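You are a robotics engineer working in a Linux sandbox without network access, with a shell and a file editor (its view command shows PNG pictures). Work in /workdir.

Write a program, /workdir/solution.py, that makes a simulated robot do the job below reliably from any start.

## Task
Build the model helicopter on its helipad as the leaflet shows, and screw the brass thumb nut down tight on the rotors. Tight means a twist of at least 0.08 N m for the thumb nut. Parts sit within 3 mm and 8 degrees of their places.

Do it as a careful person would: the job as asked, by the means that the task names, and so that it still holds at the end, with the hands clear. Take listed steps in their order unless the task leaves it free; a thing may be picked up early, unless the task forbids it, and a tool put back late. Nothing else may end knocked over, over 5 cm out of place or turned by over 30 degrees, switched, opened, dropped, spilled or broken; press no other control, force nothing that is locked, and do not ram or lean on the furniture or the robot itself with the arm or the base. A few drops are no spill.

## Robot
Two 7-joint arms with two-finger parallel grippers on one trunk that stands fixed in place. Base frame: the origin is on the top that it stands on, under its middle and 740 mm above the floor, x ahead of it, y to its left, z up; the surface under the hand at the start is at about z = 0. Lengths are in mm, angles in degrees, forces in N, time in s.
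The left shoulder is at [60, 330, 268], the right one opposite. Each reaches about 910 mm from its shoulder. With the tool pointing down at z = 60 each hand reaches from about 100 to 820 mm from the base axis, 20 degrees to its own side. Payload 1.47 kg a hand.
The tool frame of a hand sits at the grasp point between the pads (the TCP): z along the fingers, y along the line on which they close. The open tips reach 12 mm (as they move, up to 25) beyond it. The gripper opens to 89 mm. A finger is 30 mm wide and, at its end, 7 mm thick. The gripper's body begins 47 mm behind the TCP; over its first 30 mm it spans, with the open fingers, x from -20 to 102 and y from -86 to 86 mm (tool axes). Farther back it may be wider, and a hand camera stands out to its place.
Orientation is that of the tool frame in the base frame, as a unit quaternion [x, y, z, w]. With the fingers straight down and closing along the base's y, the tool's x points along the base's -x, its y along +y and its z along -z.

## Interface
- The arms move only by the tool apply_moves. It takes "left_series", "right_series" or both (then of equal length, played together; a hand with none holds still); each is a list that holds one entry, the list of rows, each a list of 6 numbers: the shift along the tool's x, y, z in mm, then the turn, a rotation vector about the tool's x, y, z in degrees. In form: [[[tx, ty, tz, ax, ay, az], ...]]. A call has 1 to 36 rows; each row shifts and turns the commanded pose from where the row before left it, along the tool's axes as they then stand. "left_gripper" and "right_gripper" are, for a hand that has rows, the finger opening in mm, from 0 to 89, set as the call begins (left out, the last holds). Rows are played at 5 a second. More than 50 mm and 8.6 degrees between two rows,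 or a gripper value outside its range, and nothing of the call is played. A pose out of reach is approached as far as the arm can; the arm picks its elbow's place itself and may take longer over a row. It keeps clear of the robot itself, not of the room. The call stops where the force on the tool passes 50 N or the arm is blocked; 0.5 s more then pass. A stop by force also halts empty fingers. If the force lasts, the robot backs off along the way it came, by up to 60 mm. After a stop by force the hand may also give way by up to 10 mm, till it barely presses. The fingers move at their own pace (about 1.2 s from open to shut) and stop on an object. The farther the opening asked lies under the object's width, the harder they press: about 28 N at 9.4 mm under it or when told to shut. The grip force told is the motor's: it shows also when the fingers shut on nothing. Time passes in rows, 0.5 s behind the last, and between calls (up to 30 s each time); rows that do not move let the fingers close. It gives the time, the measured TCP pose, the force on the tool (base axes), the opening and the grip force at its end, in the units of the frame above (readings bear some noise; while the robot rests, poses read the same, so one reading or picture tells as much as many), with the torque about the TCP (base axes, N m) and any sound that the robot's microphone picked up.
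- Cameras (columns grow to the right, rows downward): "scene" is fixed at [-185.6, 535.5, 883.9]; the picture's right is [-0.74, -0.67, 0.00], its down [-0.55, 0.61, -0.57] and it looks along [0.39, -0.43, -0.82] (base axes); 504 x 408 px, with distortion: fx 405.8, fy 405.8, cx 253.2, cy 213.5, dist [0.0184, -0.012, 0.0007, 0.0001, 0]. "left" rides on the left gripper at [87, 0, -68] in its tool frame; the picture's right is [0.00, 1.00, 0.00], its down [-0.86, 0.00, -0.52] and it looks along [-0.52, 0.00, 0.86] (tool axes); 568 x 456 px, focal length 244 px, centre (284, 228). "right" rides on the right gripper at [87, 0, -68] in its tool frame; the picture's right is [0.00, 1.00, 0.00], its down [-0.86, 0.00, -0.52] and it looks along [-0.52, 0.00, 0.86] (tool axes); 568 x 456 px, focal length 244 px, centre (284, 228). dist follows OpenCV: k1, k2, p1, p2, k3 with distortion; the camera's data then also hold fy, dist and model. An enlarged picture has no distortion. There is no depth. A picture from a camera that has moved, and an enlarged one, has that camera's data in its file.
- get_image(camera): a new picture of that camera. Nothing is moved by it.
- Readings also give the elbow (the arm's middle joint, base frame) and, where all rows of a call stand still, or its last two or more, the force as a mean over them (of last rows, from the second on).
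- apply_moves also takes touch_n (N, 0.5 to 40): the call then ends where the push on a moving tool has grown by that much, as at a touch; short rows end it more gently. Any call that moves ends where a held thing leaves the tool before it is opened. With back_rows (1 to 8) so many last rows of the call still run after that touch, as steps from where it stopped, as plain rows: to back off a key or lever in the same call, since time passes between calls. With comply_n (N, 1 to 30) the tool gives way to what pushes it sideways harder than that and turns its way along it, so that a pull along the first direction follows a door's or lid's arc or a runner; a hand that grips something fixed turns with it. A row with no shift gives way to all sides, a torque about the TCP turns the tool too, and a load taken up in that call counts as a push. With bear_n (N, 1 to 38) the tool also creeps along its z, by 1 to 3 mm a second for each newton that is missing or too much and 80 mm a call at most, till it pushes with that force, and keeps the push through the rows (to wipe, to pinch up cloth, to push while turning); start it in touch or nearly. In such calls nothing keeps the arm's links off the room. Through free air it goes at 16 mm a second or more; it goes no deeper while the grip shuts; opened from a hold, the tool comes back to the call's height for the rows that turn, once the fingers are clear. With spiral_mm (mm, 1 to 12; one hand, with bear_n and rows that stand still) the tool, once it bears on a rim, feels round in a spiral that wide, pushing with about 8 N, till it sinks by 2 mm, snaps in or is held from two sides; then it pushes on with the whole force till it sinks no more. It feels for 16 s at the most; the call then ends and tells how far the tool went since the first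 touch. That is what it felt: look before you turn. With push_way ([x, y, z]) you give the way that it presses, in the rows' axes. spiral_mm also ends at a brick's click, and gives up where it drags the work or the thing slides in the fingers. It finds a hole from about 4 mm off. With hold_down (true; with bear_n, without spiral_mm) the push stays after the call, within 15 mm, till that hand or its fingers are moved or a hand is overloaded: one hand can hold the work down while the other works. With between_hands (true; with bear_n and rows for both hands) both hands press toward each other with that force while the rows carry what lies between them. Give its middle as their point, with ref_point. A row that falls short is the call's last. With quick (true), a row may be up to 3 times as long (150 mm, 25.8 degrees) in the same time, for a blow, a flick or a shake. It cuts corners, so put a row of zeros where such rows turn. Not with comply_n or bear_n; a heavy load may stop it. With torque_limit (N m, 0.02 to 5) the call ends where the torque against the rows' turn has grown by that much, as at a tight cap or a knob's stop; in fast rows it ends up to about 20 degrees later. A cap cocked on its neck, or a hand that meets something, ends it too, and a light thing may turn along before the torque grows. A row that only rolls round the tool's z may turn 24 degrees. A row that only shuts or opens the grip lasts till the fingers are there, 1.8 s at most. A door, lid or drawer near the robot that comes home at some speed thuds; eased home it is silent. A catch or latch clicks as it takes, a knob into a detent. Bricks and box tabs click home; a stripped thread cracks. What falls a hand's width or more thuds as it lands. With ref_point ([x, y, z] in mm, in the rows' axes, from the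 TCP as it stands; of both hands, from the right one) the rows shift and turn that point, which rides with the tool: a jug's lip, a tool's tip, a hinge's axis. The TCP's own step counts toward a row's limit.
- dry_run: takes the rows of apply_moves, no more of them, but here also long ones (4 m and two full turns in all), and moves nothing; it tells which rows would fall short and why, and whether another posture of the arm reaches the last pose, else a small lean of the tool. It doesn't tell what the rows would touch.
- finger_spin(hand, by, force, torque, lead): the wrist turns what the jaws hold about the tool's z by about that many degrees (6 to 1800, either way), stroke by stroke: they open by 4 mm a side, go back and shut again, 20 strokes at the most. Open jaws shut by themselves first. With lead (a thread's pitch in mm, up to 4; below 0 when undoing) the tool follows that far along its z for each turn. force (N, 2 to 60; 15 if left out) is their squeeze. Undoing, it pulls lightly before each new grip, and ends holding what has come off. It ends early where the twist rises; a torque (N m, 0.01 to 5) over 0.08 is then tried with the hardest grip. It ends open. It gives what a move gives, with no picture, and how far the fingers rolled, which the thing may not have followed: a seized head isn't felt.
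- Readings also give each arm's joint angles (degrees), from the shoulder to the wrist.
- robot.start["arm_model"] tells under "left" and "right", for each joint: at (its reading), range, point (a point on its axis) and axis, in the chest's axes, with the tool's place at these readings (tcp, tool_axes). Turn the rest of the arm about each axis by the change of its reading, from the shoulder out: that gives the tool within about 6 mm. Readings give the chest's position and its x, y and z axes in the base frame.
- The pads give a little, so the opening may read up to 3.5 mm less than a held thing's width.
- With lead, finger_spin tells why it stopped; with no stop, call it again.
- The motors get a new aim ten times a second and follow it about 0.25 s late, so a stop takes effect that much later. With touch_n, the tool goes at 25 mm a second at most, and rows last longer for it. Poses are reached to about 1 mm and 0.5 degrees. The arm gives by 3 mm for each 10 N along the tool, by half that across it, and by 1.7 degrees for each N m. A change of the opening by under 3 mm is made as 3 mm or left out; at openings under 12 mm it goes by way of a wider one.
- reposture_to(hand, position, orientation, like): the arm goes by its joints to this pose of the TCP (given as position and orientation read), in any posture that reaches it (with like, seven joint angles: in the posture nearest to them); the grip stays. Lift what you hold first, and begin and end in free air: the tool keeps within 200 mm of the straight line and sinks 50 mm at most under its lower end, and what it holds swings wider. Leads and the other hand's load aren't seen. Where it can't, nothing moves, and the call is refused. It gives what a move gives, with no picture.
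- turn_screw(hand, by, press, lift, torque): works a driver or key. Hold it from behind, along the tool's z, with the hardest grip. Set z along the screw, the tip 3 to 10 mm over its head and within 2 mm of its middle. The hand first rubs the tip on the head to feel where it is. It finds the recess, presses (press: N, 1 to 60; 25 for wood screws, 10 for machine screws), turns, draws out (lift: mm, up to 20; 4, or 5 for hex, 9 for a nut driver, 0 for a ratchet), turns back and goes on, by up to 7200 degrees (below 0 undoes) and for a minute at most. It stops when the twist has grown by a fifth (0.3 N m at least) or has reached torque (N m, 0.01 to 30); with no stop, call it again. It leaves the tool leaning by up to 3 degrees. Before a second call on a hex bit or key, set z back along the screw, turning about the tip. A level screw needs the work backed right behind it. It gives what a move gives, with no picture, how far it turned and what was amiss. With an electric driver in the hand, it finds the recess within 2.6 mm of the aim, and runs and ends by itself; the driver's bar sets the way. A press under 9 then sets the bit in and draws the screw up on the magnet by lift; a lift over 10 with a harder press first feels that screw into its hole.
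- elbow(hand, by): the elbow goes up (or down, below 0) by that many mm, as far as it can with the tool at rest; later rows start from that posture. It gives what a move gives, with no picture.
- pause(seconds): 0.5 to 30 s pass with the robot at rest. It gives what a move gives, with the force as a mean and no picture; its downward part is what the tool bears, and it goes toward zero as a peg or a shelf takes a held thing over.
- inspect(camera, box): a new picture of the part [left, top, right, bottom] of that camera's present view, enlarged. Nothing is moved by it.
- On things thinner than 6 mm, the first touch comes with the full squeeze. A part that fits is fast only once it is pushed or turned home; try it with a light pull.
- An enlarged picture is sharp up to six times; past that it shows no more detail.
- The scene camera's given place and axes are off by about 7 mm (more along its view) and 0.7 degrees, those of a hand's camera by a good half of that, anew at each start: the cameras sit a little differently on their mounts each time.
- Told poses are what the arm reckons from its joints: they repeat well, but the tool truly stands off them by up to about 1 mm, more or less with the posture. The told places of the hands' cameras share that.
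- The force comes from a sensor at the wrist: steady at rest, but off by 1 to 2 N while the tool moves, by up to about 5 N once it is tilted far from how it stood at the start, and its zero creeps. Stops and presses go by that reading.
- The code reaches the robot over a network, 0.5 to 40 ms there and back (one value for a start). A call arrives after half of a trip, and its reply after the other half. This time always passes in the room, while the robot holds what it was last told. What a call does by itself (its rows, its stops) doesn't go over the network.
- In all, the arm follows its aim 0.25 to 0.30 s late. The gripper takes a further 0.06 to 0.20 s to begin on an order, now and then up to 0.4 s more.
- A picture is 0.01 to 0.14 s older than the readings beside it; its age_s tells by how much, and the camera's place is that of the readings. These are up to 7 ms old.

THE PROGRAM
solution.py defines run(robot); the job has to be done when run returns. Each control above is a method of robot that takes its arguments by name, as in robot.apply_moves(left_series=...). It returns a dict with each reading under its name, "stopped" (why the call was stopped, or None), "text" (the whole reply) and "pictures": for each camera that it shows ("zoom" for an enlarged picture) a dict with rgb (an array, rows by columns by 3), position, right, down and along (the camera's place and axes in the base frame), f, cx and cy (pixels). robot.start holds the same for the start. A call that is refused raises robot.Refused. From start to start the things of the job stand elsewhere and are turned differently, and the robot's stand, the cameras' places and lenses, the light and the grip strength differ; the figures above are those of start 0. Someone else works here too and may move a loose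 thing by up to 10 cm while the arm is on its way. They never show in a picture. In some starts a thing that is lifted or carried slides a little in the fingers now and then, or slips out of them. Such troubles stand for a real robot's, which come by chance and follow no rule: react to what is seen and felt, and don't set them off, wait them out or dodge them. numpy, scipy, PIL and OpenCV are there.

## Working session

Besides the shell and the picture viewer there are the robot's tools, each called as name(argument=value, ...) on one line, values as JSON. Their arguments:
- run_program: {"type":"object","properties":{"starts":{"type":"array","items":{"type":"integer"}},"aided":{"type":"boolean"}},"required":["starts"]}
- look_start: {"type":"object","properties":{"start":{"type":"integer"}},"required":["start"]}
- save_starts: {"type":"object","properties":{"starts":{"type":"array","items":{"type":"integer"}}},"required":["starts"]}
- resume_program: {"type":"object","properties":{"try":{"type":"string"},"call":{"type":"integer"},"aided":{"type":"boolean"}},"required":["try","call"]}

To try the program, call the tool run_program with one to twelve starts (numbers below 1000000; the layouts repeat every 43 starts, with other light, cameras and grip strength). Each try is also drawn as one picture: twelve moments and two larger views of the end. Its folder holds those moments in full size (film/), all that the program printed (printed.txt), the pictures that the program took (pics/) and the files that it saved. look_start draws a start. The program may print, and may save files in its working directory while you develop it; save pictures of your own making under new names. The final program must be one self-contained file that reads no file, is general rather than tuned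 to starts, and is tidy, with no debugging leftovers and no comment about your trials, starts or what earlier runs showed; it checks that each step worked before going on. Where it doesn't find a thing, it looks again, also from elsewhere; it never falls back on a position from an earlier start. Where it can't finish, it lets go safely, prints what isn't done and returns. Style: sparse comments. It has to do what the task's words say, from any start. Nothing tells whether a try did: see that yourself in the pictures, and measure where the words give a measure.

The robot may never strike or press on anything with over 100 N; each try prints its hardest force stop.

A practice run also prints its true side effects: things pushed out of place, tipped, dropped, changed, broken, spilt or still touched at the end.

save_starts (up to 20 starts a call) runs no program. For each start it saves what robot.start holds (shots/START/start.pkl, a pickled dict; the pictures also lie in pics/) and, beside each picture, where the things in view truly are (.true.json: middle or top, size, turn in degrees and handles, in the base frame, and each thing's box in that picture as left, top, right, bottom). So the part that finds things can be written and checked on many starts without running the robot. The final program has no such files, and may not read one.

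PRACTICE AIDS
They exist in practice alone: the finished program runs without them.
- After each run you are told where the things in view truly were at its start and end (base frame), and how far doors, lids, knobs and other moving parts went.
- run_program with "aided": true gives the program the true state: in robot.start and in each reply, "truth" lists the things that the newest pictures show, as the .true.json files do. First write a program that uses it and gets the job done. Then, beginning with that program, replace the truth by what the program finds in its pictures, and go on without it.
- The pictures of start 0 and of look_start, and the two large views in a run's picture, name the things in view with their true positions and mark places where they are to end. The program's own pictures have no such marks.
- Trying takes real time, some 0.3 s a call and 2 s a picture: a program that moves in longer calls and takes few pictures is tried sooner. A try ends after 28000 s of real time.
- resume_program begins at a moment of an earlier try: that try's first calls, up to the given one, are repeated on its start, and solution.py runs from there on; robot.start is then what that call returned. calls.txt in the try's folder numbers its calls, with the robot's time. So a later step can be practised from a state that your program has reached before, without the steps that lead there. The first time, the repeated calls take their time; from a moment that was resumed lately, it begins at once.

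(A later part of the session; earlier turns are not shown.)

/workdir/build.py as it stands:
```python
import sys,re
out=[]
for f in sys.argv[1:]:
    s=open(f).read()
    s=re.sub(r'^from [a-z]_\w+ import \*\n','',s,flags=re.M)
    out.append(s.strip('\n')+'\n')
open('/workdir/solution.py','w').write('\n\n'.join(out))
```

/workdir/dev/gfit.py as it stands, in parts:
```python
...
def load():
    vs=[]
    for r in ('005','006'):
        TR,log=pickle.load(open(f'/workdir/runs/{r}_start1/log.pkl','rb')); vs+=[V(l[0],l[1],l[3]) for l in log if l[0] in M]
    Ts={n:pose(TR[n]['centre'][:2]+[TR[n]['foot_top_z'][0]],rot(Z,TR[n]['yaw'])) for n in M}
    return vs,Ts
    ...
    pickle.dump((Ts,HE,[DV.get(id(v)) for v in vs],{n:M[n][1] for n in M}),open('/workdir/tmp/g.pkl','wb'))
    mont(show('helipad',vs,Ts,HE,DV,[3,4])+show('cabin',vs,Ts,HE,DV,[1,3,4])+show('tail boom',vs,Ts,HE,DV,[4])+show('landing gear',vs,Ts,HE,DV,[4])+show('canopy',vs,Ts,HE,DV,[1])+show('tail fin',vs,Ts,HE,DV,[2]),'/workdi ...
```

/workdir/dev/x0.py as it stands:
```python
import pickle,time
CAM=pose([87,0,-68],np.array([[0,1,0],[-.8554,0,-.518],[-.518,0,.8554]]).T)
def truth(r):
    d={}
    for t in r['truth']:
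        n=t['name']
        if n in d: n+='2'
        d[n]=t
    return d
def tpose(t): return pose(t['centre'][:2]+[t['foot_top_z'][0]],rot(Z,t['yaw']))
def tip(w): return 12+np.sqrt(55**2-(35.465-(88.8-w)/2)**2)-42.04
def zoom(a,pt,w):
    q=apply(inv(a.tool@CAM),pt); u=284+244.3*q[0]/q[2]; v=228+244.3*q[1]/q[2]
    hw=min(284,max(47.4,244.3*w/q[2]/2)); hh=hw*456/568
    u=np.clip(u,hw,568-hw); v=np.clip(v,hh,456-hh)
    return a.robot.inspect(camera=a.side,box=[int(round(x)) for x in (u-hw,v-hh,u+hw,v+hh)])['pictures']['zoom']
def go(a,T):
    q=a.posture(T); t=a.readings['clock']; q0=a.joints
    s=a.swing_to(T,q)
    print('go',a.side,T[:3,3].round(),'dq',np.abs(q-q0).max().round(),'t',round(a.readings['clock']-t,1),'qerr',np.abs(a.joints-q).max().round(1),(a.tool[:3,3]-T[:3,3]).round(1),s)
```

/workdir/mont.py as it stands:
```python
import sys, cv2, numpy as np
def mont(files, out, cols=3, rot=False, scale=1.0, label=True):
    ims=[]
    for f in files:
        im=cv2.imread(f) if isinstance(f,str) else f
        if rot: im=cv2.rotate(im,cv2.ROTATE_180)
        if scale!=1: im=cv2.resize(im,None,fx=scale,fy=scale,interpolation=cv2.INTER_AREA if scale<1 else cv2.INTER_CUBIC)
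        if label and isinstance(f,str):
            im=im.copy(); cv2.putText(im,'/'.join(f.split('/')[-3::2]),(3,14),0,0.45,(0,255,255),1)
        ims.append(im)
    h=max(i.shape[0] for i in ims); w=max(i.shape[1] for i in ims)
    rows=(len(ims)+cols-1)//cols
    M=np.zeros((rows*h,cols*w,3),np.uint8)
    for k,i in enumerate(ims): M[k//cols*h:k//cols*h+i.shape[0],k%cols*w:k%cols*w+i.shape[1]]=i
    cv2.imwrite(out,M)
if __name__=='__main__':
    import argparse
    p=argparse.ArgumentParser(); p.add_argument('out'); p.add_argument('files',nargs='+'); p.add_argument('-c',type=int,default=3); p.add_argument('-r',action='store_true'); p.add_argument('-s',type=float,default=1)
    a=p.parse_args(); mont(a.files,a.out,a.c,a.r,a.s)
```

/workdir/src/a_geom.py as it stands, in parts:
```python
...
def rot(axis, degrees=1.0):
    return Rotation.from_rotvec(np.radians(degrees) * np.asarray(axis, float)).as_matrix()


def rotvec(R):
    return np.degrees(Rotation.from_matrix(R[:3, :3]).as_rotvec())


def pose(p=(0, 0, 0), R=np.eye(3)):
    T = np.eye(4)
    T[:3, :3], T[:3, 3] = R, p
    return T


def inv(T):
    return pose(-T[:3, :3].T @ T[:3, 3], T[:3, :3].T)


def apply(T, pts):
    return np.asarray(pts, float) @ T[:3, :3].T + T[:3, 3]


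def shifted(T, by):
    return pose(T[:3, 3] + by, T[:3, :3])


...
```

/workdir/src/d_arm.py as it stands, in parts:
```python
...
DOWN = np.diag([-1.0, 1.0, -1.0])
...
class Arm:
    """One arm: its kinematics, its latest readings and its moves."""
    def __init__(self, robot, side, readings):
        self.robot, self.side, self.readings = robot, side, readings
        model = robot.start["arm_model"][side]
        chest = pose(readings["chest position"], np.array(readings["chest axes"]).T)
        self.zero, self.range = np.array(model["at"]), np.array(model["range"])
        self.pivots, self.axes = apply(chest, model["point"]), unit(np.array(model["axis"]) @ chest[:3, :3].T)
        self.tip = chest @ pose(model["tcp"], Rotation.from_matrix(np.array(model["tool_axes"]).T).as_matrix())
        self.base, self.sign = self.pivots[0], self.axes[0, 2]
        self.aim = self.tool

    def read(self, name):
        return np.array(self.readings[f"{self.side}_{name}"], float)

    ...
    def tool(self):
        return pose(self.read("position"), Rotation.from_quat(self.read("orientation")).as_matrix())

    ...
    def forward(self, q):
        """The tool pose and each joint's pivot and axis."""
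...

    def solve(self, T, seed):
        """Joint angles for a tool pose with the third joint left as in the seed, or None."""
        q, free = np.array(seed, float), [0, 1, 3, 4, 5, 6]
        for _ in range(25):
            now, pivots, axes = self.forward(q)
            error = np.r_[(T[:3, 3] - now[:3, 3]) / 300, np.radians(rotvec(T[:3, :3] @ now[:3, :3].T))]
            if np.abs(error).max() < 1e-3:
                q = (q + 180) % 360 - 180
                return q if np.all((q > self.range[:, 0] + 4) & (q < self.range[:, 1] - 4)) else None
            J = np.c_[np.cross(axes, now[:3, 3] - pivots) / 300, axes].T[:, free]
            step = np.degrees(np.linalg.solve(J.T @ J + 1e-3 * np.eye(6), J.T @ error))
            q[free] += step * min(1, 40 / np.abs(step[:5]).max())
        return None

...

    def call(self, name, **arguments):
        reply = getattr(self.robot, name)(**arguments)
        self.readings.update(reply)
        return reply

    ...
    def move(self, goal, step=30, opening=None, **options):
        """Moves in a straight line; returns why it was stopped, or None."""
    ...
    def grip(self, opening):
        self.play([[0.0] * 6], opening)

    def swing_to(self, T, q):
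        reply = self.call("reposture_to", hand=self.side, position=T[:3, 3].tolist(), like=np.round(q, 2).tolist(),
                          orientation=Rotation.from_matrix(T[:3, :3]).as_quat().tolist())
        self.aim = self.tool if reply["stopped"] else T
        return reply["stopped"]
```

run_program(starts=[1], aided=true)

```text
start 1: the program ran to its end; ended at 19 s after 14 calls; force stops 0; side effects: none; picture: runs/008_start1/film.png
truly, at the start (base frame, mm): helipad middle [217.0, 5.0, 37.0], turned -90.0 degrees; landing gear middle [334.0, 117.0, 16.0], turned -136.0 degrees; cabin middle [265.0, 307.0, 63.0], turned -90.0 degrees; canopy middle [228.0, -342.0, 21.0], turned -113.0 degrees; tail boom middle [352.0, 297.0, 20.0], turned 86.0 degrees; tail fin middle [270.0, -395.0, 17.0], turned -12.0 degrees; engine cowl middle [281.0, -185.0, 16.0], turned -104.0 degrees; rotor middle [420.0, 55.0, 15.0], turned -84.0 degrees; rotor middle [350.0, -235.0, 15.0], turned -90.0 degrees; rotor spacer middle [183.0, 319.0, 14.0], turned 176.0 degrees; thumb nut middle [287.0, -287.0, 15.0], turned 158.0 degrees; helicopter leaflet middle [555.0, 5.0, 133.0], turned -90.0 degrees; helicopter project board middle [285.0, 5.0, 6.0], turned -90.0 degrees
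truly, at the end (base frame, mm): helipad middle [217.0, 5.0, 37.0], turned -90.0 degrees; landing gear middle [334.0, 117.0, 16.0], turned -136.0 degrees; cabin middle [265.0, 307.0, 63.0], turned -90.0 degrees; canopy middle [228.0, -342.0, 21.0], turned -113.0 degrees; tail boom middle [352.0, 297.0, 20.0], turned 86.0 degrees; tail fin middle [270.0, -395.0, 17.0], turned -12.0 degrees; engine cowl middle [281.0, -185.0, 16.0], turned -104.0 degrees; rotor middle [420.0, 55.0, 15.0], turned -84.0 degrees; rotor middle [350.0, -235.0, 15.0], turned -90.0 degrees; rotor spacer middle [183.0, 319.0, 14.0], turned 176.0 degrees; thumb nut middle [287.0, -287.0, 15.0], turned 158.0 degrees; helicopter leaflet middle [555.0, 5.0, 133.0], turned -90.0 degrees; helicopter project board middle [285.0, 5.0, 6.0], turned -90.0 degrees
go right [ 400. -400.  300.] dq 217.0 t 5.0 qerr 0.3 [-0.4 -0.2 -0.3] None
0 180 [  0. -30.   0. 144.   0.  65.   0.] [ -1.1 -30.    1.2 144.5   0.4  65.3  -0.3] 3.7 [-40.9 327.  548. ]
    35 left hand would fall short: row 16, 17, 18, 19, 20, 21, 22, 23, 24, 25, 26 (row 16: joint 4 at its end (1 is at the shoulder); short by 10.0 mm and 0.0 degrees; no clear posture reaches the last pose from here)
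    150 left hand would fall short: row 21, 22, 23, 24, 25, 26 (row 21: the arm would meet the robot's body; short by 8.0 mm and 0.0 degrees; no clear posture reaches the last pose from here)
0 90 [  0. -30.   0. 144.   0.  65. -90.] [ 4.000e-01 -2.980e+01 -5.000e-01  1.443e+02 -1.000e-01  6.530e+01
 -9.000e+01] 2.6 [-39.9 330.7 548.1]
    35 left hand would fall short: row 16, 17, 18, 19, 20, 21, 22, 23, 24, 25, 26 (row 16: joint 4 at its end (1 is at the shoulder); short by 10.0 mm and 0.0 degrees; no clear posture reaches the last pose from here)
    150 left hand would fall short: row 19, 20, 21, 22, 23, 24, 25, 26 (row 19: the arm would meet the robot's body; short by 12.0 mm and 0.0 degrees; no clear posture reaches the last pose from here)
0 20 [   0.  -30.    0.  144.    0.   65. -160.] [   2.8  -29.8   -2.4  144.3   -1.3   65.4 -158.9] 2.1 [-40.  336.8 548.1]
    35 left hand would fall short: row 16, 17, 18, 19, 20, 21, 22, 23, 24, 25, 26 (row 16: joint 4 at its end (1 is at the shoulder); short by 10.0 mm and 0.0 degrees; no clear posture reaches the last pose from here)
    150 left hand would fall short: row 18, 19, 20, 21, 22, 23, 24, 25, 26 (row 18: the arm would meet the robot's body; short by 9.0 mm and 0.0 degrees; no clear posture reaches the last pose from here)
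0 -90 [  0. -30.   0. 144.   0.  65.  90.] [ -1.5 -29.7   1.3 144.3   0.7  65.5  89.2] 5.7 [-40.1 326.2 548.1]
    35 left hand would fall short: row 16, 17, 18, 19, 20, 21, 22, 23, 24, 25, 26 (row 16: joint 4 at its end (1 is at the shoulder); short by 10.0 mm and 0.0 degrees; no clear posture reaches the last pose from here)
    150 left hand would fall short: row 19, 20, 21, 22, 23, 24, 25, 26 (row 19: the arm would meet the robot's body; short by 12.0 mm and 0.0 degrees; no clear posture reaches the last pose from here)
none 1 180
none 1 90
none 1 20
none 1 -90
```

```bash
cd /workdir; cat > tmp/t.py <<'EOF'
import sys; sys.path.insert(0,'src'); import pickle
from d_arm import *
class Rb: start=pickle.load(open('shots/1/start.pkl','rb'))
a=Arm(Rb,'left',dict(Rb.start)); a.range=a.range*1.0; a.range[3,1]=185
rng=np.random.default_rng(0)
for r,z in ((185,35),(140,35),(185,170),(240,35)):
    T=pose([60+r,330,z],rot(Z,180)@DOWN); print('r',r,'z',z)
    for q3 in (0,20,40,60,80,100,130,160):
        S=set()
        for k in range(40):
            s=rng.uniform(a.range[:,0],a.range[:,1]); s[2]=q3
            q=a.solve(T,s)
            if q is not None:
                pv=a.forward(q)[1]
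                S.add((tuple(int(x) for x in np.round(q/2)*2),tuple(int(x) for x in np.round(pv[3]/10)*10)))
        for s in sorted(S):
            if s[1][2]>330: print('  ',s)
EOF
python3 tmp/t.py
```

```text
r 185 z 35
   ((-100, -52, 80, 166, -110, -56, 96), (150, 120, 460))
   ((-88, -10, 80, 158, -158, -26, 150), (110, 290, 560))
   ((-86, -8, 80, 158, -162, -26, 156), (110, 300, 560))
   ((-86, -6, 80, 156, -166, -24, 162), (110, 310, 560))
   ((-86, -6, 80, 156, -164, -26, 160), (110, 300, 560))
   ((-84, -4, 80, 156, -168, -24, 164), (110, 310, 560))
   ((-84, -4, 80, 156, -168, -24, 166), (110, 310, 560))
   ((-96, 4, 100, 156, 168, -24, -166), (110, 350, 560))
   ((-96, 4, 100, 156, 170, -24, -166), (110, 350, 560))
   ((-80, 50, 100, 166, 110, -54, -96), (150, 540, 460))
   ((-80, 52, 100, 166, 110, -56, -96), (150, 540, 460))
   ((-80, 52, 100, 166, 110, -54, -96), (150, 540, 460))
r 140 z 35
   ((-50, -12, 40, 166, -160, -24, 152), (70, 290, 560))
   ((-82, -30, 60, 172, -132, -34, 112), (90, 200, 540))
   ((-82, -30, 60, 172, -130, -34, 112), (90, 200, 540))
   ((-82, -28, 60, 172, -132, -34, 112), (90, 210, 540))
   ((-100, -78, 80, 178, -100, -78, 82), (160, 60, 340))
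   ((-80, 76, 100, 178, 100, -78, -82), (160, 600, 340))
   ((-80, 78, 100, 178, 100, -78, -82), (160, 600, 340))
   ((-116, 16, 130, 168, 150, -26, -136), (70, 400, 560))
   ((-116, 18, 130, 168, 150, -26, -136), (70, 400, 560))
r 185 z 170
   ((0, -64, 0, 172, 0, 74, 0), (-180, 330, 440))
   ((-28, -24, 20, 148, -170, -54, 166), (0, 280, 560))
   ((-22, -68, 20, 170, 18, 76, -18), (-170, 220, 430))
   ((-58, -34, 40, 150, -156, -58, 144), (20, 210, 540))
   ((-58, -32, 40, 150, -156, -58, 144), (20, 210, 540))
   ((-48, -82, 40, 168, 40, 92, -42), (-100, 90, 350))
   ((-48, -82, 40, 168, 40, 92, -40), (-100, 90, 350))
   ((-98, 50, 130, 154, 142, -68, -120), (70, 530, 480))
   ((-98, 50, 130, 154, 142, -68, -120), (70, 540, 480))
   ((-158, 68, 160, 170, -18, 76, 18), (-170, 440, 430))
   ((-152, 24, 160, 148, 170, -54, -166), (0, 380, 560))
r 240 z 35
   ((0, -20, 0, 176, 0, 24, 0), (10, 330, 560))
   ((-14, -20, 20, 174, 16, 26, -10), (10, 300, 560))
   ((-36, 10, 40, 146, 166, -28, -164), (150, 350, 550))
   ((-30, -22, 40, 174, 32, 28, -22), (10, 260, 550))
   ((-30, -22, 40, 174, 32, 28, -20), (10, 260, 550))
   ((-52, 12, 60, 146, 156, -28, -152), (150, 370, 550))
   ((-52, 14, 60, 146, 156, -28, -152), (150, 370, 550))
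   ((-46, -30, 60, 172, 50, 34, -32), (10, 210, 540))
   ((-66, 22, 80, 150, 136, -34, -130), (160, 420, 530))
   ((-62, -58, 80, 168, 74, 60, -48), (-10, 90, 430))
   ((-62, -56, 80, 168, 74, 60, -48), (-10, 90, 440))
   ((-118, 56, 100, 168, -74, 60, 48), (-10, 570, 440))
   ((-118, 58, 100, 168, -74, 60, 48), (-10, 570, 430))
   ((-118, 58, 100, 168, -74, 60, 48), (-10, 570, 440))
   ((-114, -22, 100, 150, -136, -34, 130), (160, 240, 530))
   ((-142, 26, 130, 172, -40, 30, 26), (10, 420, 550))
   ((-136, -10, 130, 146, -162, -28, 158), (150, 300, 550))
   ((-166, 20, 160, 174, -16, 26, 10), (10, 360, 560))
```

```bash
cd /workdir; cat > tmp/t.py <<'EOF'
import sys; sys.path.insert(0,'src'); import pickle
from a_geom import *
from mont import mont
ims=[]
for s in (1,5,6,10,3,9):
    p=pickle.load(open(f'shots/{s}/start.pkl','rb'))['pictures']['scene']
    xs=np.arange(900,-250,-3.); ys=np.arange(950,-900,-3.)
    P=np.stack(np.broadcast_arrays(xs[:,None],ys[None,:],0.),-1)-p['position']
    z=P@p['along']; u=P@p['right']/z*p['f']+p['cx']; v=P@p['down']/z*p['f']+p['cy']
    im=cv2.remap(p['rgb'][:,:,::-1].copy(),u.astype('f4'),v.astype('f4'),1)
    for y in range(-800,901,200): cv2.line(im,(int((950-y)/3),0),(int((950-y)/3),400),(0,255,255),1); cv2.putText(im,str(y),(int((950-y)/3),12),0,.35,(0,255,255))
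    for x in range(-200,901,200): cv2.line(im,(0,int((900-x)/3)),(700,int((900-x)/3)),(0,255,255),1); cv2.putText(im,str(x),(0,int((900-x)/3)),0,.35,(0,255,255))
    ims.append(im)
mont(ims,'tmp/a.png',3,scale=.9)
EOF
PYTHONPATH=. python3 tmp/t.py
```

```text
Traceback (most recent call last):
  File "/workdir/tmp/t.py", line 2, in <module>
    from a_geom import *
  File "/workdir/src/a_geom.py", line 3, in <module>
    import cv2
ModuleNotFoundError: No module named 'cv2'
```

View /workdir/tmp/a.png

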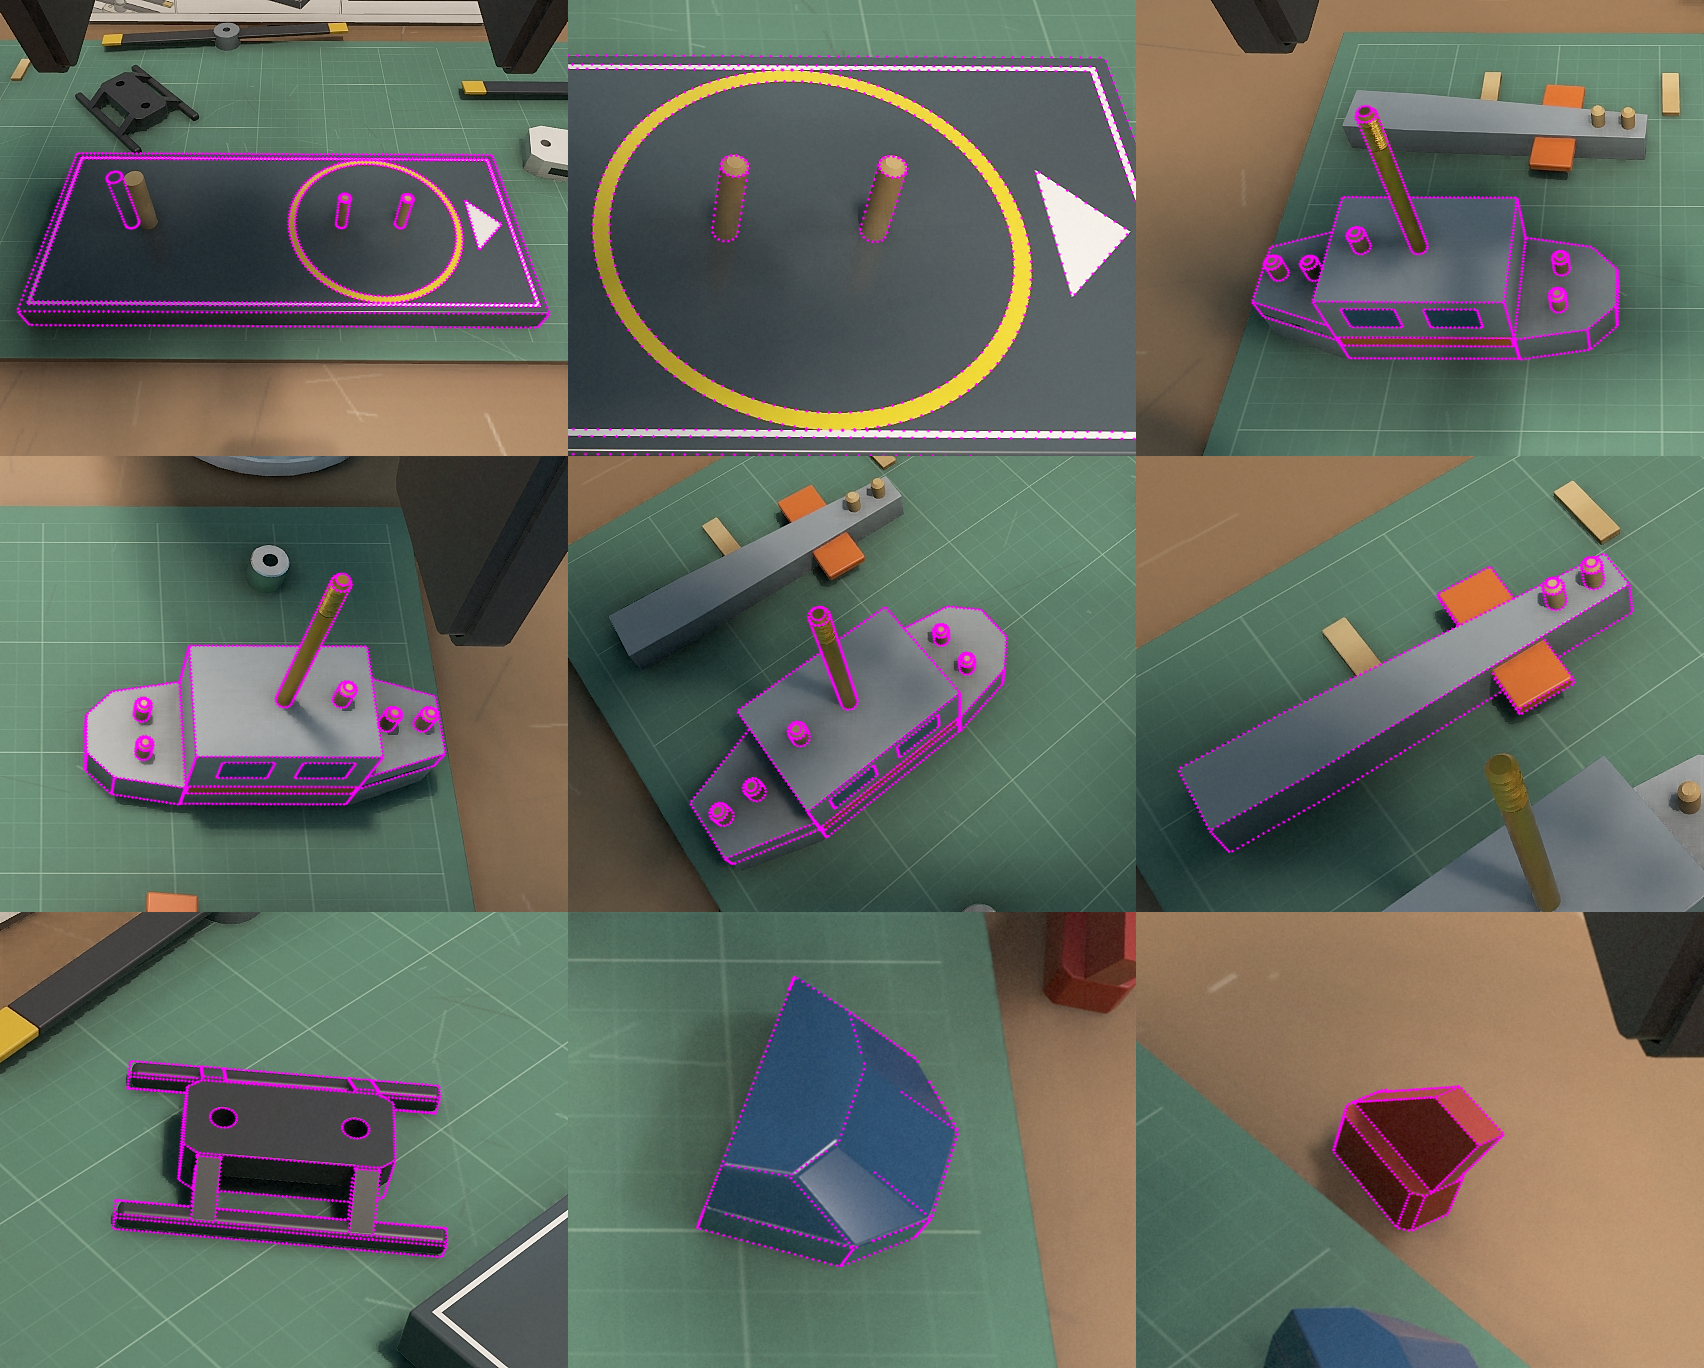

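```bash
cd /workdir; cp mont.py src/mont.py; rm -f tmp/a.png; python3 tmp/t.py
```

```text
(no output)
```

View /workdir/tmp/a.png

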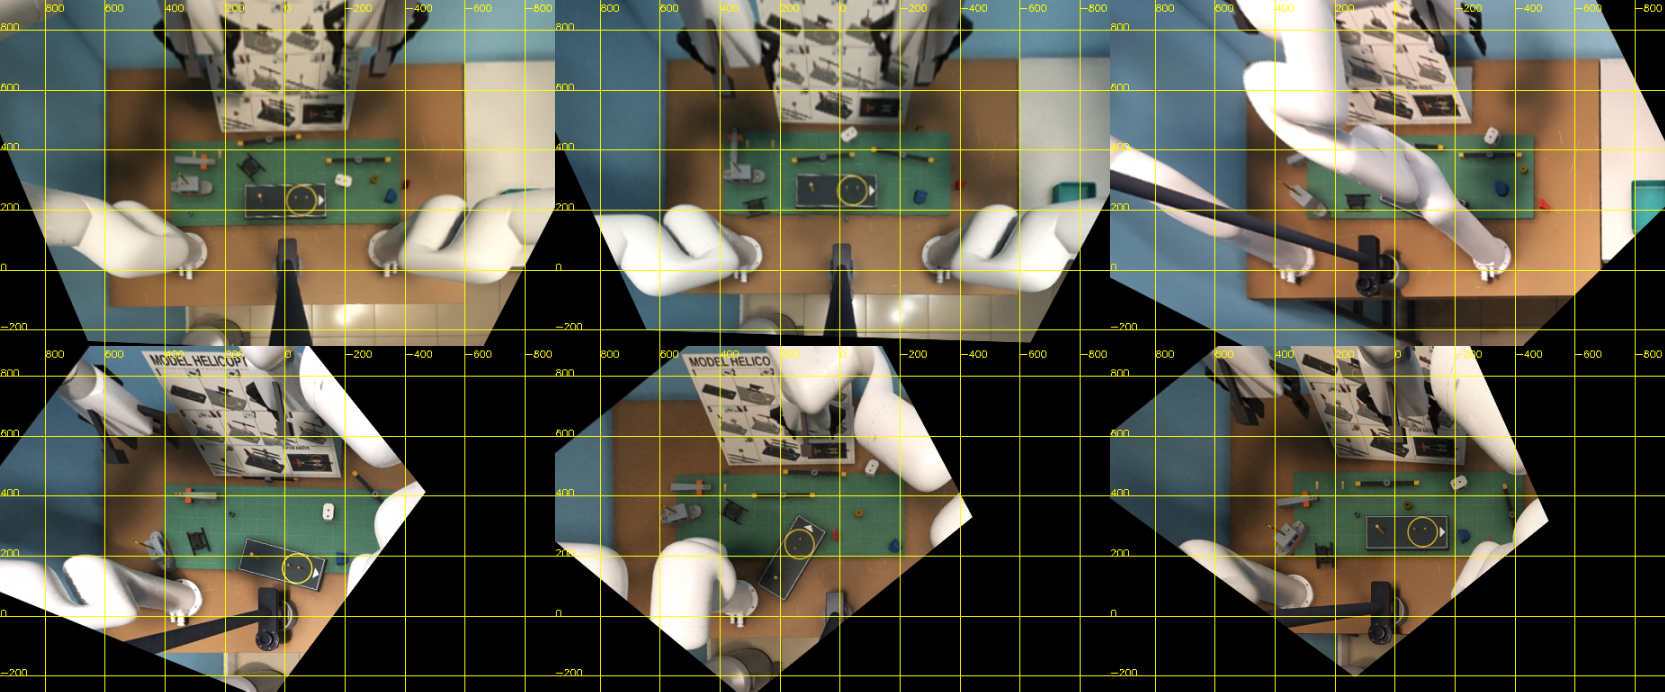

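```bash
cd /workdir; sed -e 's/for s in (1,5,6,10,3,9)/for s in (1,6,5)/; s/ys\[None,:\],0\.)/ys[None,:],-740.)/; s/np.arange(900,-250,-3.)/np.arange(400,-750,-3.)/; s/(900-x)/(400-x)/g; s/range(-200,901,200)/range(-600,401,200)/' tmp/t.py > tmp/t2.py; python3 tmp/t2.py
python3 - <<'EOF'
import re
s=open('/workdir/src/d_arm.py').read()
a=s.index('    def solve('); b=s.index('    def call(')
s=s[:a]+'''    def solve(self, T, seed, held=None):
        """Joint angles near the seed for a tool pose, one joint being held as it is, or None."""
        q, free = np.array(seed, float), [j for j in range(7) if j != held]
        for _ in range(20):
            now, pivots, axes = self.forward(q)
            error = np.r_[(T[:3, 3] - now[:3, 3]) / 300, np.radians(rotvec(T[:3, :3] @ now[:3, :3].T))]
            if np.abs(error).max() < 1e-3:
                q = (q + 180) % 360 - 180
                return q if np.all((q > self.range[:, 0] + 8) & (q < self.range[:, 1] - 8)) else None
            J = np.c_[np.cross(axes, now[:3, 3] - pivots) / 300, axes].T[:, free]
            step = np.degrees(J.T @ np.linalg.solve(J @ J.T + 3e-4 * np.eye(6), error))
            q[free] += step * min(1, 30 / np.abs(step[:-1]).max())
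        return None

    def postures(self, T, flipped):
        """Elbow-up postures for a tool pose; the flipped wrist reaches nearer to the shoulder."""
        wrist = T[:3, 3] - 200 * T[:3, 2] - self.base
        bearing = self.sign * np.degrees(np.arctan2(wrist[1], wrist[0]))
        seeds = [(2, [0, -15, 0, 125, 0, 70]), (4, [-20, -15, 20, 125, 20, 70]), (4, [20, -15, -20, 125, -20, 70])]
        if flipped:
            seeds = [(4, [-50, -15, 50, 140, -158, -40]), (4, [50, -15, -50, 140, 158, -40]),
                     (2, [0, 0, 0, 130, 180, -40])]
        for held, seed in seeds:
            seed = np.r_[seed, 0] + np.eye(7)[0] * bearing
            twist = self.forward(seed)[0][:3, :3].T @ T[:3, :3]
            roll = np.degrees(np.arctan2(twist[1, 0] - twist[0, 1], twist[0, 0] + twist[1, 1]))
            seed[6] = roll * np.sign(self.axes[6] @ self.tip[:3, 2])
            q = self.solve(T, seed, held)
            if q is not None and 25 < q[3] < 169 and (q[5] < 0) == flipped and self.forward(q)[1][3, 2] > 380:
                yield q

    def posture(self, T):
        return next(itertools.chain(self.postures(T, False), self.postures(T, True)), None)

'''+s[b:]
open('/workdir/src/d_arm.py','w').write(s)
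EOF
cat > t1.py <<'EOF'
def run(robot):
    rd=dict(robot.start); L,R=Arm(robot,'left',rd),Arm(robot,'right',rd); T=truth(robot.start); log=[]
    for n,a,w,gx,gz in (('cabin',L,44,22,22),('tail boom',L,20,10,3),('landing gear',L,56,0,1.5),('canopy',R,40,-4,2),('tail fin',R,14,3,3),('engine cowl',R,34,0,3),('thumb nut',R,26,0,2),('rotor2',R,22,0,2)):
        b=R if a is L else L; s=1 if a is L else -1
        P=tpose(T[n])
        opts=[P@pose([gx,0,gz+tip(w)],rot(Z,y)@DOWN) for y in ((180,) if n=='cabin' else (0,180))]
        G=[g for g in opts if a.posture(g) is not None][0]
        qg=a.posture(G); H=shifted(G,Z*170); qh=next(a.postures(H,qg[5]<0)); print(n,qg.round(),qh.round())
        go(b,pose([330,-s*230,260],rot(Z,s*90)@DOWN))
        try:
            t=rd['clock']; a.swing_to(H,qh); print(' t',rd['clock']-t)
        except robot.Refused as e: print('refused',e); continue
        a.grip(w+16); a.move(shifted(G,Z*20)); print(a.move(G,10),a.joints); a.grip(0)
        print(n,'width',a.width,a.read('finger_force'),a.read('ft_force'))
        log.append((n+' pick',a.side,a.tool,zoom(a,apply(a.tool,[0,0,15]),90),a.width))
        a.move(H); a.call('pause',seconds=.5); print('  lifted',a.width,a.read('ft_force'),a.read('ft_torque'))
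        log.append((n+' held',a.side,a.tool,zoom(a,apply(a.tool,[0,0,15]),max(90,T[n]['size'][0]*1.2)),a.width))
        S=pose([330,s*40,200],rot(X,-s*80)@rot(Z,-s*90)@rot(Z,180)@DOWN)
        try:
            go(a,S)
            p=apply(S@inv(G)@P,[0,0,0])
            Rc=rot(Z,s*90)@rot(Y,-30)@DOWN
            C=pose(p-Rc@CAM[:3,2]*260,Rc@CAM[:3,:3])
            go(b,C@inv(CAM))
            log.append((n+' under',b.side,b.tool,zoom(b,p,T[n]['size'][0]*1.2+20),a.tool@inv(G)@P))
            go(b,pose([330,-s*230,260],rot(Z,s*90)@DOWN))
            a.swing_to(H,qh)
        except robot.Refused as e: print('refused',e); a.move(H)
        a.move(shifted(G,Z*10)); print(a.move(shifted(G,-Z*3),3,touch_n=4), a.tool[:3,3]-G[:3,3],a.read('ft_force')); a.grip(w+16); a.move(H)
        pickle.dump((T,log),open('log.pkl','wb'))
EOF
python3 build.py src/a_geom.py src/d_arm.py dev/x0.py t1.py
cat > tmp/t.py <<'EOF'
import sys; sys.path.insert(0,'src'); import pickle
exec(open('solution.py').read())
class Rb: start=pickle.load(open('shots/1/start.pkl','rb'))
for s,side in ((1,'left'),(-1,'right')):
  a=Arm(Rb,side,dict(Rb.start))
  S=pose([330,s*40,200],rot(X,-s*80)@rot(Z,-s*90)@rot(Z,180)@DOWN); print(S[:3,:3].round(1),a.posture(S))
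  Rc=rot(Z,-s*90)@rot(Y,-30)@DOWN; C=pose(np.array([330,-s*15,195])-Rc@CAM[:3,2]*260,Rc@CAM[:3,:3]); print(a.posture(C@inv(CAM)))
for z in (35,170,300):
  for r in (120,140,170,200,260,400,550,620):
    T=pose([60+r,-330,z],rot(Z,100)@DOWN)
    print(z,r,[list(q.round().astype(int).tolist()) for q in a.postures(T,True)][:1])
EOF
python3 tmp/t.py
```

```text
[[ 0.  -1.   0. ]
 [-0.2 -0.  -1. ]
 [ 1.   0.  -0.2]] [  14.17140255   -9.90967763    0.          159.99272819   97.28278559
   74.31121649 -149.85505375]
[ 24.37171756 -37.18825953   0.         143.6978587   30.55659397
  63.65769836 102.89948967]
[[ 0.   1.   0. ]
 [ 0.2 -0.   1. ]
 [ 1.  -0.  -0.2]] [  14.05977924   -9.9915057     0.          160.08493635   97.22465779
   74.33330377 -149.84962477]
[ 24.23919506 -37.27937008   0.         143.77611154  30.56049877
  63.70815322 102.83788934]
35 120 []
35 140 [[-54, -13, 43, 167, -158, -25, -132]]
35 170 [[-74, -10, 65, 161, -158, -25, -130]]
35 200 [[-102, -10, 93, 155, -158, -26, -128]]
35 260 [[-139, -14, 132, 142, -158, -30, -125]]
35 400 [[-160, -33, 153, 110, -158, -42, -120]]
35 550 []
35 620 []
170 120 [[-53, -47, 27, 161, -158, -64, -144]]
170 140 [[-52, -41, 30, 158, -158, -61, -139]]
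170 170 [[-53, -34, 35, 153, -158, -58, -135]]
170 200 [[-57, -28, 41, 147, -158, -57, -132]]
170 260 [[-76, -20, 63, 136, -158, -56, -127]]
170 400 [[-142, -25, 130, 104, -158, -61, -121]]
170 550 []
170 620 []
300 120 []
300 140 []
300 170 [[-67, -45, 32, 136, -158, -85, -145]]
300 200 [[-66, -38, 37, 131, -158, -82, -139]]
300 260 [[-74, -28, 51, 120, -158, -79, -131]]
300 400 [[-135, -24, 116, 88, -158, -82, -120]]
300 550 []
300 620 []
```

View /workdir/tmp/a.png

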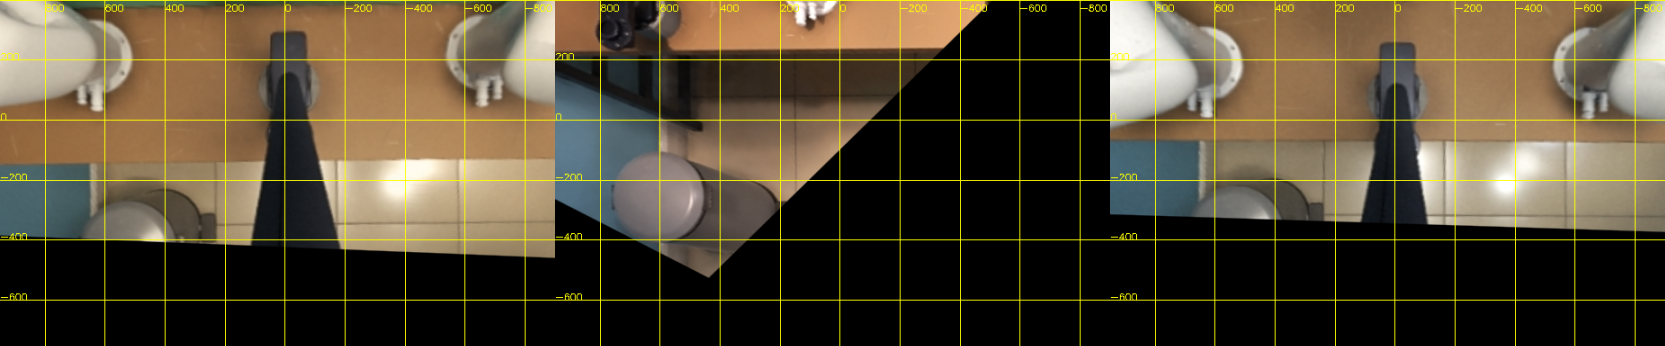

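run_program(starts=[1], aided=true)

```text
start 1: the program ran to its end; ended at 167 s after 120 calls; force stops 0; side effects: none; picture: runs/009_start1/film.png
truly, at the start (base frame, mm): helipad middle [217.0, 5.0, 37.0], turned -90.0 degrees; landing gear middle [334.0, 117.0, 16.0], turned -136.0 degrees; cabin middle [265.0, 307.0, 63.0], turned -90.0 degrees; canopy middle [228.0, -342.0, 21.0], turned -113.0 degrees; tail boom middle [352.0, 297.0, 20.0], turned 86.0 degrees; tail fin middle [270.0, -395.0, 17.0], turned -12.0 degrees; engine cowl middle [281.0, -185.0, 16.0], turned -104.0 degrees; rotor middle [420.0, 55.0, 15.0], turned -84.0 degrees; rotor middle [350.0, -235.0, 15.0], turned -90.0 degrees; rotor spacer middle [183.0, 319.0, 14.0], turned 176.0 degrees; thumb nut middle [287.0, -287.0, 15.0], turned 158.0 degrees; helicopter leaflet middle [555.0, 5.0, 133.0], turned -90.0 degrees; helicopter project board middle [285.0, 5.0, 6.0], turned -90.0 degrees
truly, at the end (base frame, mm): helipad middle [217.0, 5.0, 37.0], turned -90.0 degrees; landing gear middle [334.0, 117.0, 16.0], turned -136.0 degrees; cabin middle [265.0, 307.0, 63.0], turned -90.0 degrees; canopy middle [228.0, -342.0, 21.0], turned -113.0 degrees; tail boom middle [352.0, 297.0, 20.0], turned 86.0 degrees; tail fin middle [269.0, -395.0, 17.0], turned -12.0 degrees; engine cowl middle [281.0, -185.0, 16.0], turned -104.0 degrees; rotor middle [420.0, 55.0, 15.0], turned -84.0 degrees; rotor middle [350.0, -235.0, 15.0], turned -94.0 degrees; rotor spacer middle [183.0, 319.0, 14.0], turned 176.0 degrees; thumb nut middle [287.0, -288.0, 15.0], turned 158.0 degrees; helicopter project board middle [285.0, 5.0, 6.0], turned -90.0 degrees;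 helicopter leaflet middle [555.0, 5.0, 133.0], turned -90.0 degrees
1.  120.  150. -158.  -26.  -32.] [ -79.  -27.   46.  140. -158.  -61.  -36.]
go left [330. 230. 260.] dq 0.0 t 0.7 qerr 0.3 [-0.2 -0.3 -0.3] None
 t 3.8999999999999915
None [-138.2  -12.8  111.9  150.1 -153.3  -28.3  -38. ]
tail fin width 14.0 28.0 [ 1.9  3.3 10.3]
  lifted 14.0 [ 0.3  0.1 -0.3] [-0.02  0.04  0.  ]
refused it found no way there; nothing moved
stopped in row 5 (right hand): the force on the tool changed by as much as was asked; the commanded pose now lies on the row's line, as far along as the tool got [ 0.3655572  -0.27626493  2.47404895] [0.8 0.2 0.2]
engine cowl [-107.  -15.  133.  141. -158.  -30.  112.] [ -42.  -23.   60.  132. -158.  -62.  109.]
go left [330. 230. 260.] dq 0.0 t 0.7 qerr 0.3 [ 0.  -0.2 -0.5] None
 t 3.5999999999999943
None [ -90.1  -22.2  111.2  144.  -140.6  -34.    92.2]
engine cowl width 34.0 28.6 [ 0.5 -0.1  0.3]
  lifted 34.0 [ 0.3  0.3 -0.5] [-0.05  0.05  0.  ]
refused it found no way there; nothing moved
stopped in row 5 (right hand): the force on the tool changed by as much as was asked; the commanded pose now lies on the row's line, as far along as the tool got [-0.3        0.        -0.4654756] [0.2 0.  0.8]
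thumb nut [ 136.  -11. -118.  148.  158.  -28. -121.] [  75.  -27.  -47.  138.  158.  -63. -117.]
go left [330. 230. 260.] dq 0.0 t 0.8 qerr 0.3 [ 0.  -0.2 -0.5] None
 t 8.299999999999997
None [ 125.9  -16.8 -104.1  150.   146.1  -30.2 -106.9]
thumb nut width 26.0 27.7 [0.7 0.  0.1]
  lifted 26.0 [ 0.2 -0.2 -0.8] [0.04 0.03 0.  ]
refused it found no way there; nothing moved
stopped in row 5 (right hand): the force on the tool changed by as much as was asked; the commanded pose now lies on the row's line, as far along as the tool got [-0.5        -0.2        -0.50957406] [0.1 0.  0.3]
rotor2 [ 18.  -6.   0. 163.  -0.  23. -72.] [ 18. -32.   0. 150.   0.  62. -72.]
go left [330. 230. 260.] dq 0.0 t 0.7 qerr 0.3 [ 0.  -0.2 -0.5] None
 t 3.799999999999983
None [ 17.8  -6.1   0.4 162.6  -0.2  23.4 -71.8]
rotor2 width 22.0 27.7 [ 0.2 -0.1 -0.2]
  lifted 22.0 [ 0.1 -0.1 -0.5] [0.02 0.01 0.  ]
go right [330. -40. 200.] dq 97.0 t 2.7 qerr 0.7 [-0.1  0.4 -0.2] None
go left [330. 105. 305.] dq 30.0 t 1.3 qerr 1.5 [-0.1  0.3 -0.3] None
go left [330. 230. 260.] dq 31.0 t 1.4 qerr 0.2 [-0.1  0.  -0.9] None
stopped in row 5 (right hand): the force on the tool changed by as much as was asked; the commanded pose now lies on the row's line, as far along as the tool got [ 0.1        -0.3        -0.32122065] [0.  0.1 0.4]
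```

```bash
cd /workdir; cut -c1-200 runs/009_start1/printed.txt | head -42;  python3 - <<'EOF'
import pickle,cv2
from mont import mont
T,log=pickle.load(open('runs/009_start1/log.pkl','rb'))
print([l[0] for l in log])
mont([l[3]['rgb'][:,:,::-1] for l in log if 'pick' not in l[0]],'tmp/a.png',4,rot=True,scale=.7)
EOF
```

```text
cabin [ -79.  -11.   83.  152. -158.  -31.   75.] [ -48.  -32.   41.  140. -158.  -67.   69.]
go right [ 330. -230.  260.] dq 249.0 t 5.6 qerr 0.5 [-0.2  0.  -0.1] None
 t 5.1
None [ -78.9  -11.    83.1  152.2 -158.5  -31.    75.5]
cabin width 44.0 27.3 [0.2 0.6 0.2]
  lifted 44.0 [-0.5  0.7 -1.1] [-0.12 -0.08  0.  ]
refused it found no way there; nothing moved
stopped in row 5 (left hand): the force on the tool changed by as much as was asked; the commanded pose now lies on the row's line, as far along as the tool got [ 0.3        -0.5        -0.38570332] [
tail boom [  5.  -8.   0. 165.  -0.  24. -89.] [  5. -34.   0. 151.   0.  63. -89.]
go right [ 330. -230.  260.] dq 0.0 t 0.8 qerr 0.5 [-0.2  0.  -0.1] None
 t 4.100000000000001
None [  6.6  -8.5  -2.3 164.8  -1.1  23.6 -88.7]
tail boom width 21.2 27.7 [ 0.4 -0.1  0.3]
  lifted 21.2 [ 0.2  0.6 -0.4] [-0.09  0.01  0.  ]
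go left [330.  40. 200.] dq 98.0 t 2.7 qerr 0.8 [-0.3 -0.4  0. ] None
go right [ 330. -108.  315.] dq 30.0 t 1.3 qerr 1.5 [0.1 0.1 0. ] None
go right [ 330. -230.  260.] dq 31.0 t 1.4 qerr 0.3 [ 0.1 -0.4  0. ] None
stopped in row 5 (left hand): the force on the tool changed by as much as was asked; the commanded pose now lies on the row's line, as far along as the tool got [ 0.30243526 -0.3756405   0.1503121 ] [
landing gear [ 38.   2.   0. 154.  -0.  24.  82.] [ 38. -22.   0. 143.   0.  59.  82.]
go right [ 330. -230.  260.] dq 0.0 t 0.7 qerr 0.3 [0.2 0.  0.2] None
 t 4.099999999999994
None [ 34.9   1.7   3.  154.4  -0.4  24.   82.2]
landing gear width 56.0 27.3 [-0.3  0.2  0. ]
  lifted 56.0 [ 0.1  0.2 -0.6] [-0.03  0.   -0.01]
refused it found no way there; nothing moved
stopped in row 5 (left hand): the force on the tool changed by as much as was asked; the commanded pose now lies on the row's line, as far along as the tool got [-0.3         0.2        -0.04997747] [
canopy [ -78.  -10.   66.  161. -158.  -25.   80.] [ -58.  -38.   34.  149. -158.  -66.   73.]
go left [330. 230. 260.] dq 30.0 t 1.4 qerr 0.2 [-0.3  0.1 -0.3] None
refused it found no way there; nothing moved
tail fin [-145.  -11.  120.  150. -158.  -26.  -32.] [ -79.  -27.   46.  140. -158.  -61.  -36.]
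go left [330. 230. 260.] dq 0.0 t 0.7 qerr 0.3 [-0.2 -0.3 -0.3] None
 t 3.8999999999999915
None [-138.2  -12.8  111.9  150.1 -153.3  -28.3  -38. ]
tail fin width 14.0 28.0 [ 1.9  3.3 10.3]
  lifted 14.0 [ 0.3  0.1 -0.3] [-0.02  0.04  0.  ]
refused it found no way there; nothing moved
stopped in row 5 (right hand): the force on the tool changed by as much as was asked; the commanded pose now lies on the row's line, as far along as the tool got [ 0.3655572  -0.27626493  2.47404895] 
engine cowl [-107.  -15.  133.  141. -158.  -30.  112.] [ -42.  -23.   60.  132. -158.  -62.  109.]
go left [330. 230. 260.] dq 0.0 t 0.7 qerr 0.3 [ 0.  -0.2 -0.5] None
 t 3.5999999999999943
None [ -90.1  -22.2  111.2  144.  -140.6  -34.    92.2]
engine cowl width 34.0 28.6 [ 0.5 -0.1  0.3]
['cabin pick', 'cabin held', 'tail boom pick', 'tail boom held', 'tail boom under', 'landing gear pick', 'landing gear held', 'tail fin pick', 'tail fin held', 'engine cowl pick', 'engine cowl held', 'thumb nut pick', 'thumb nut held', 'rotor2 pick', 'rotor2 held', 'rotor2 under']
```

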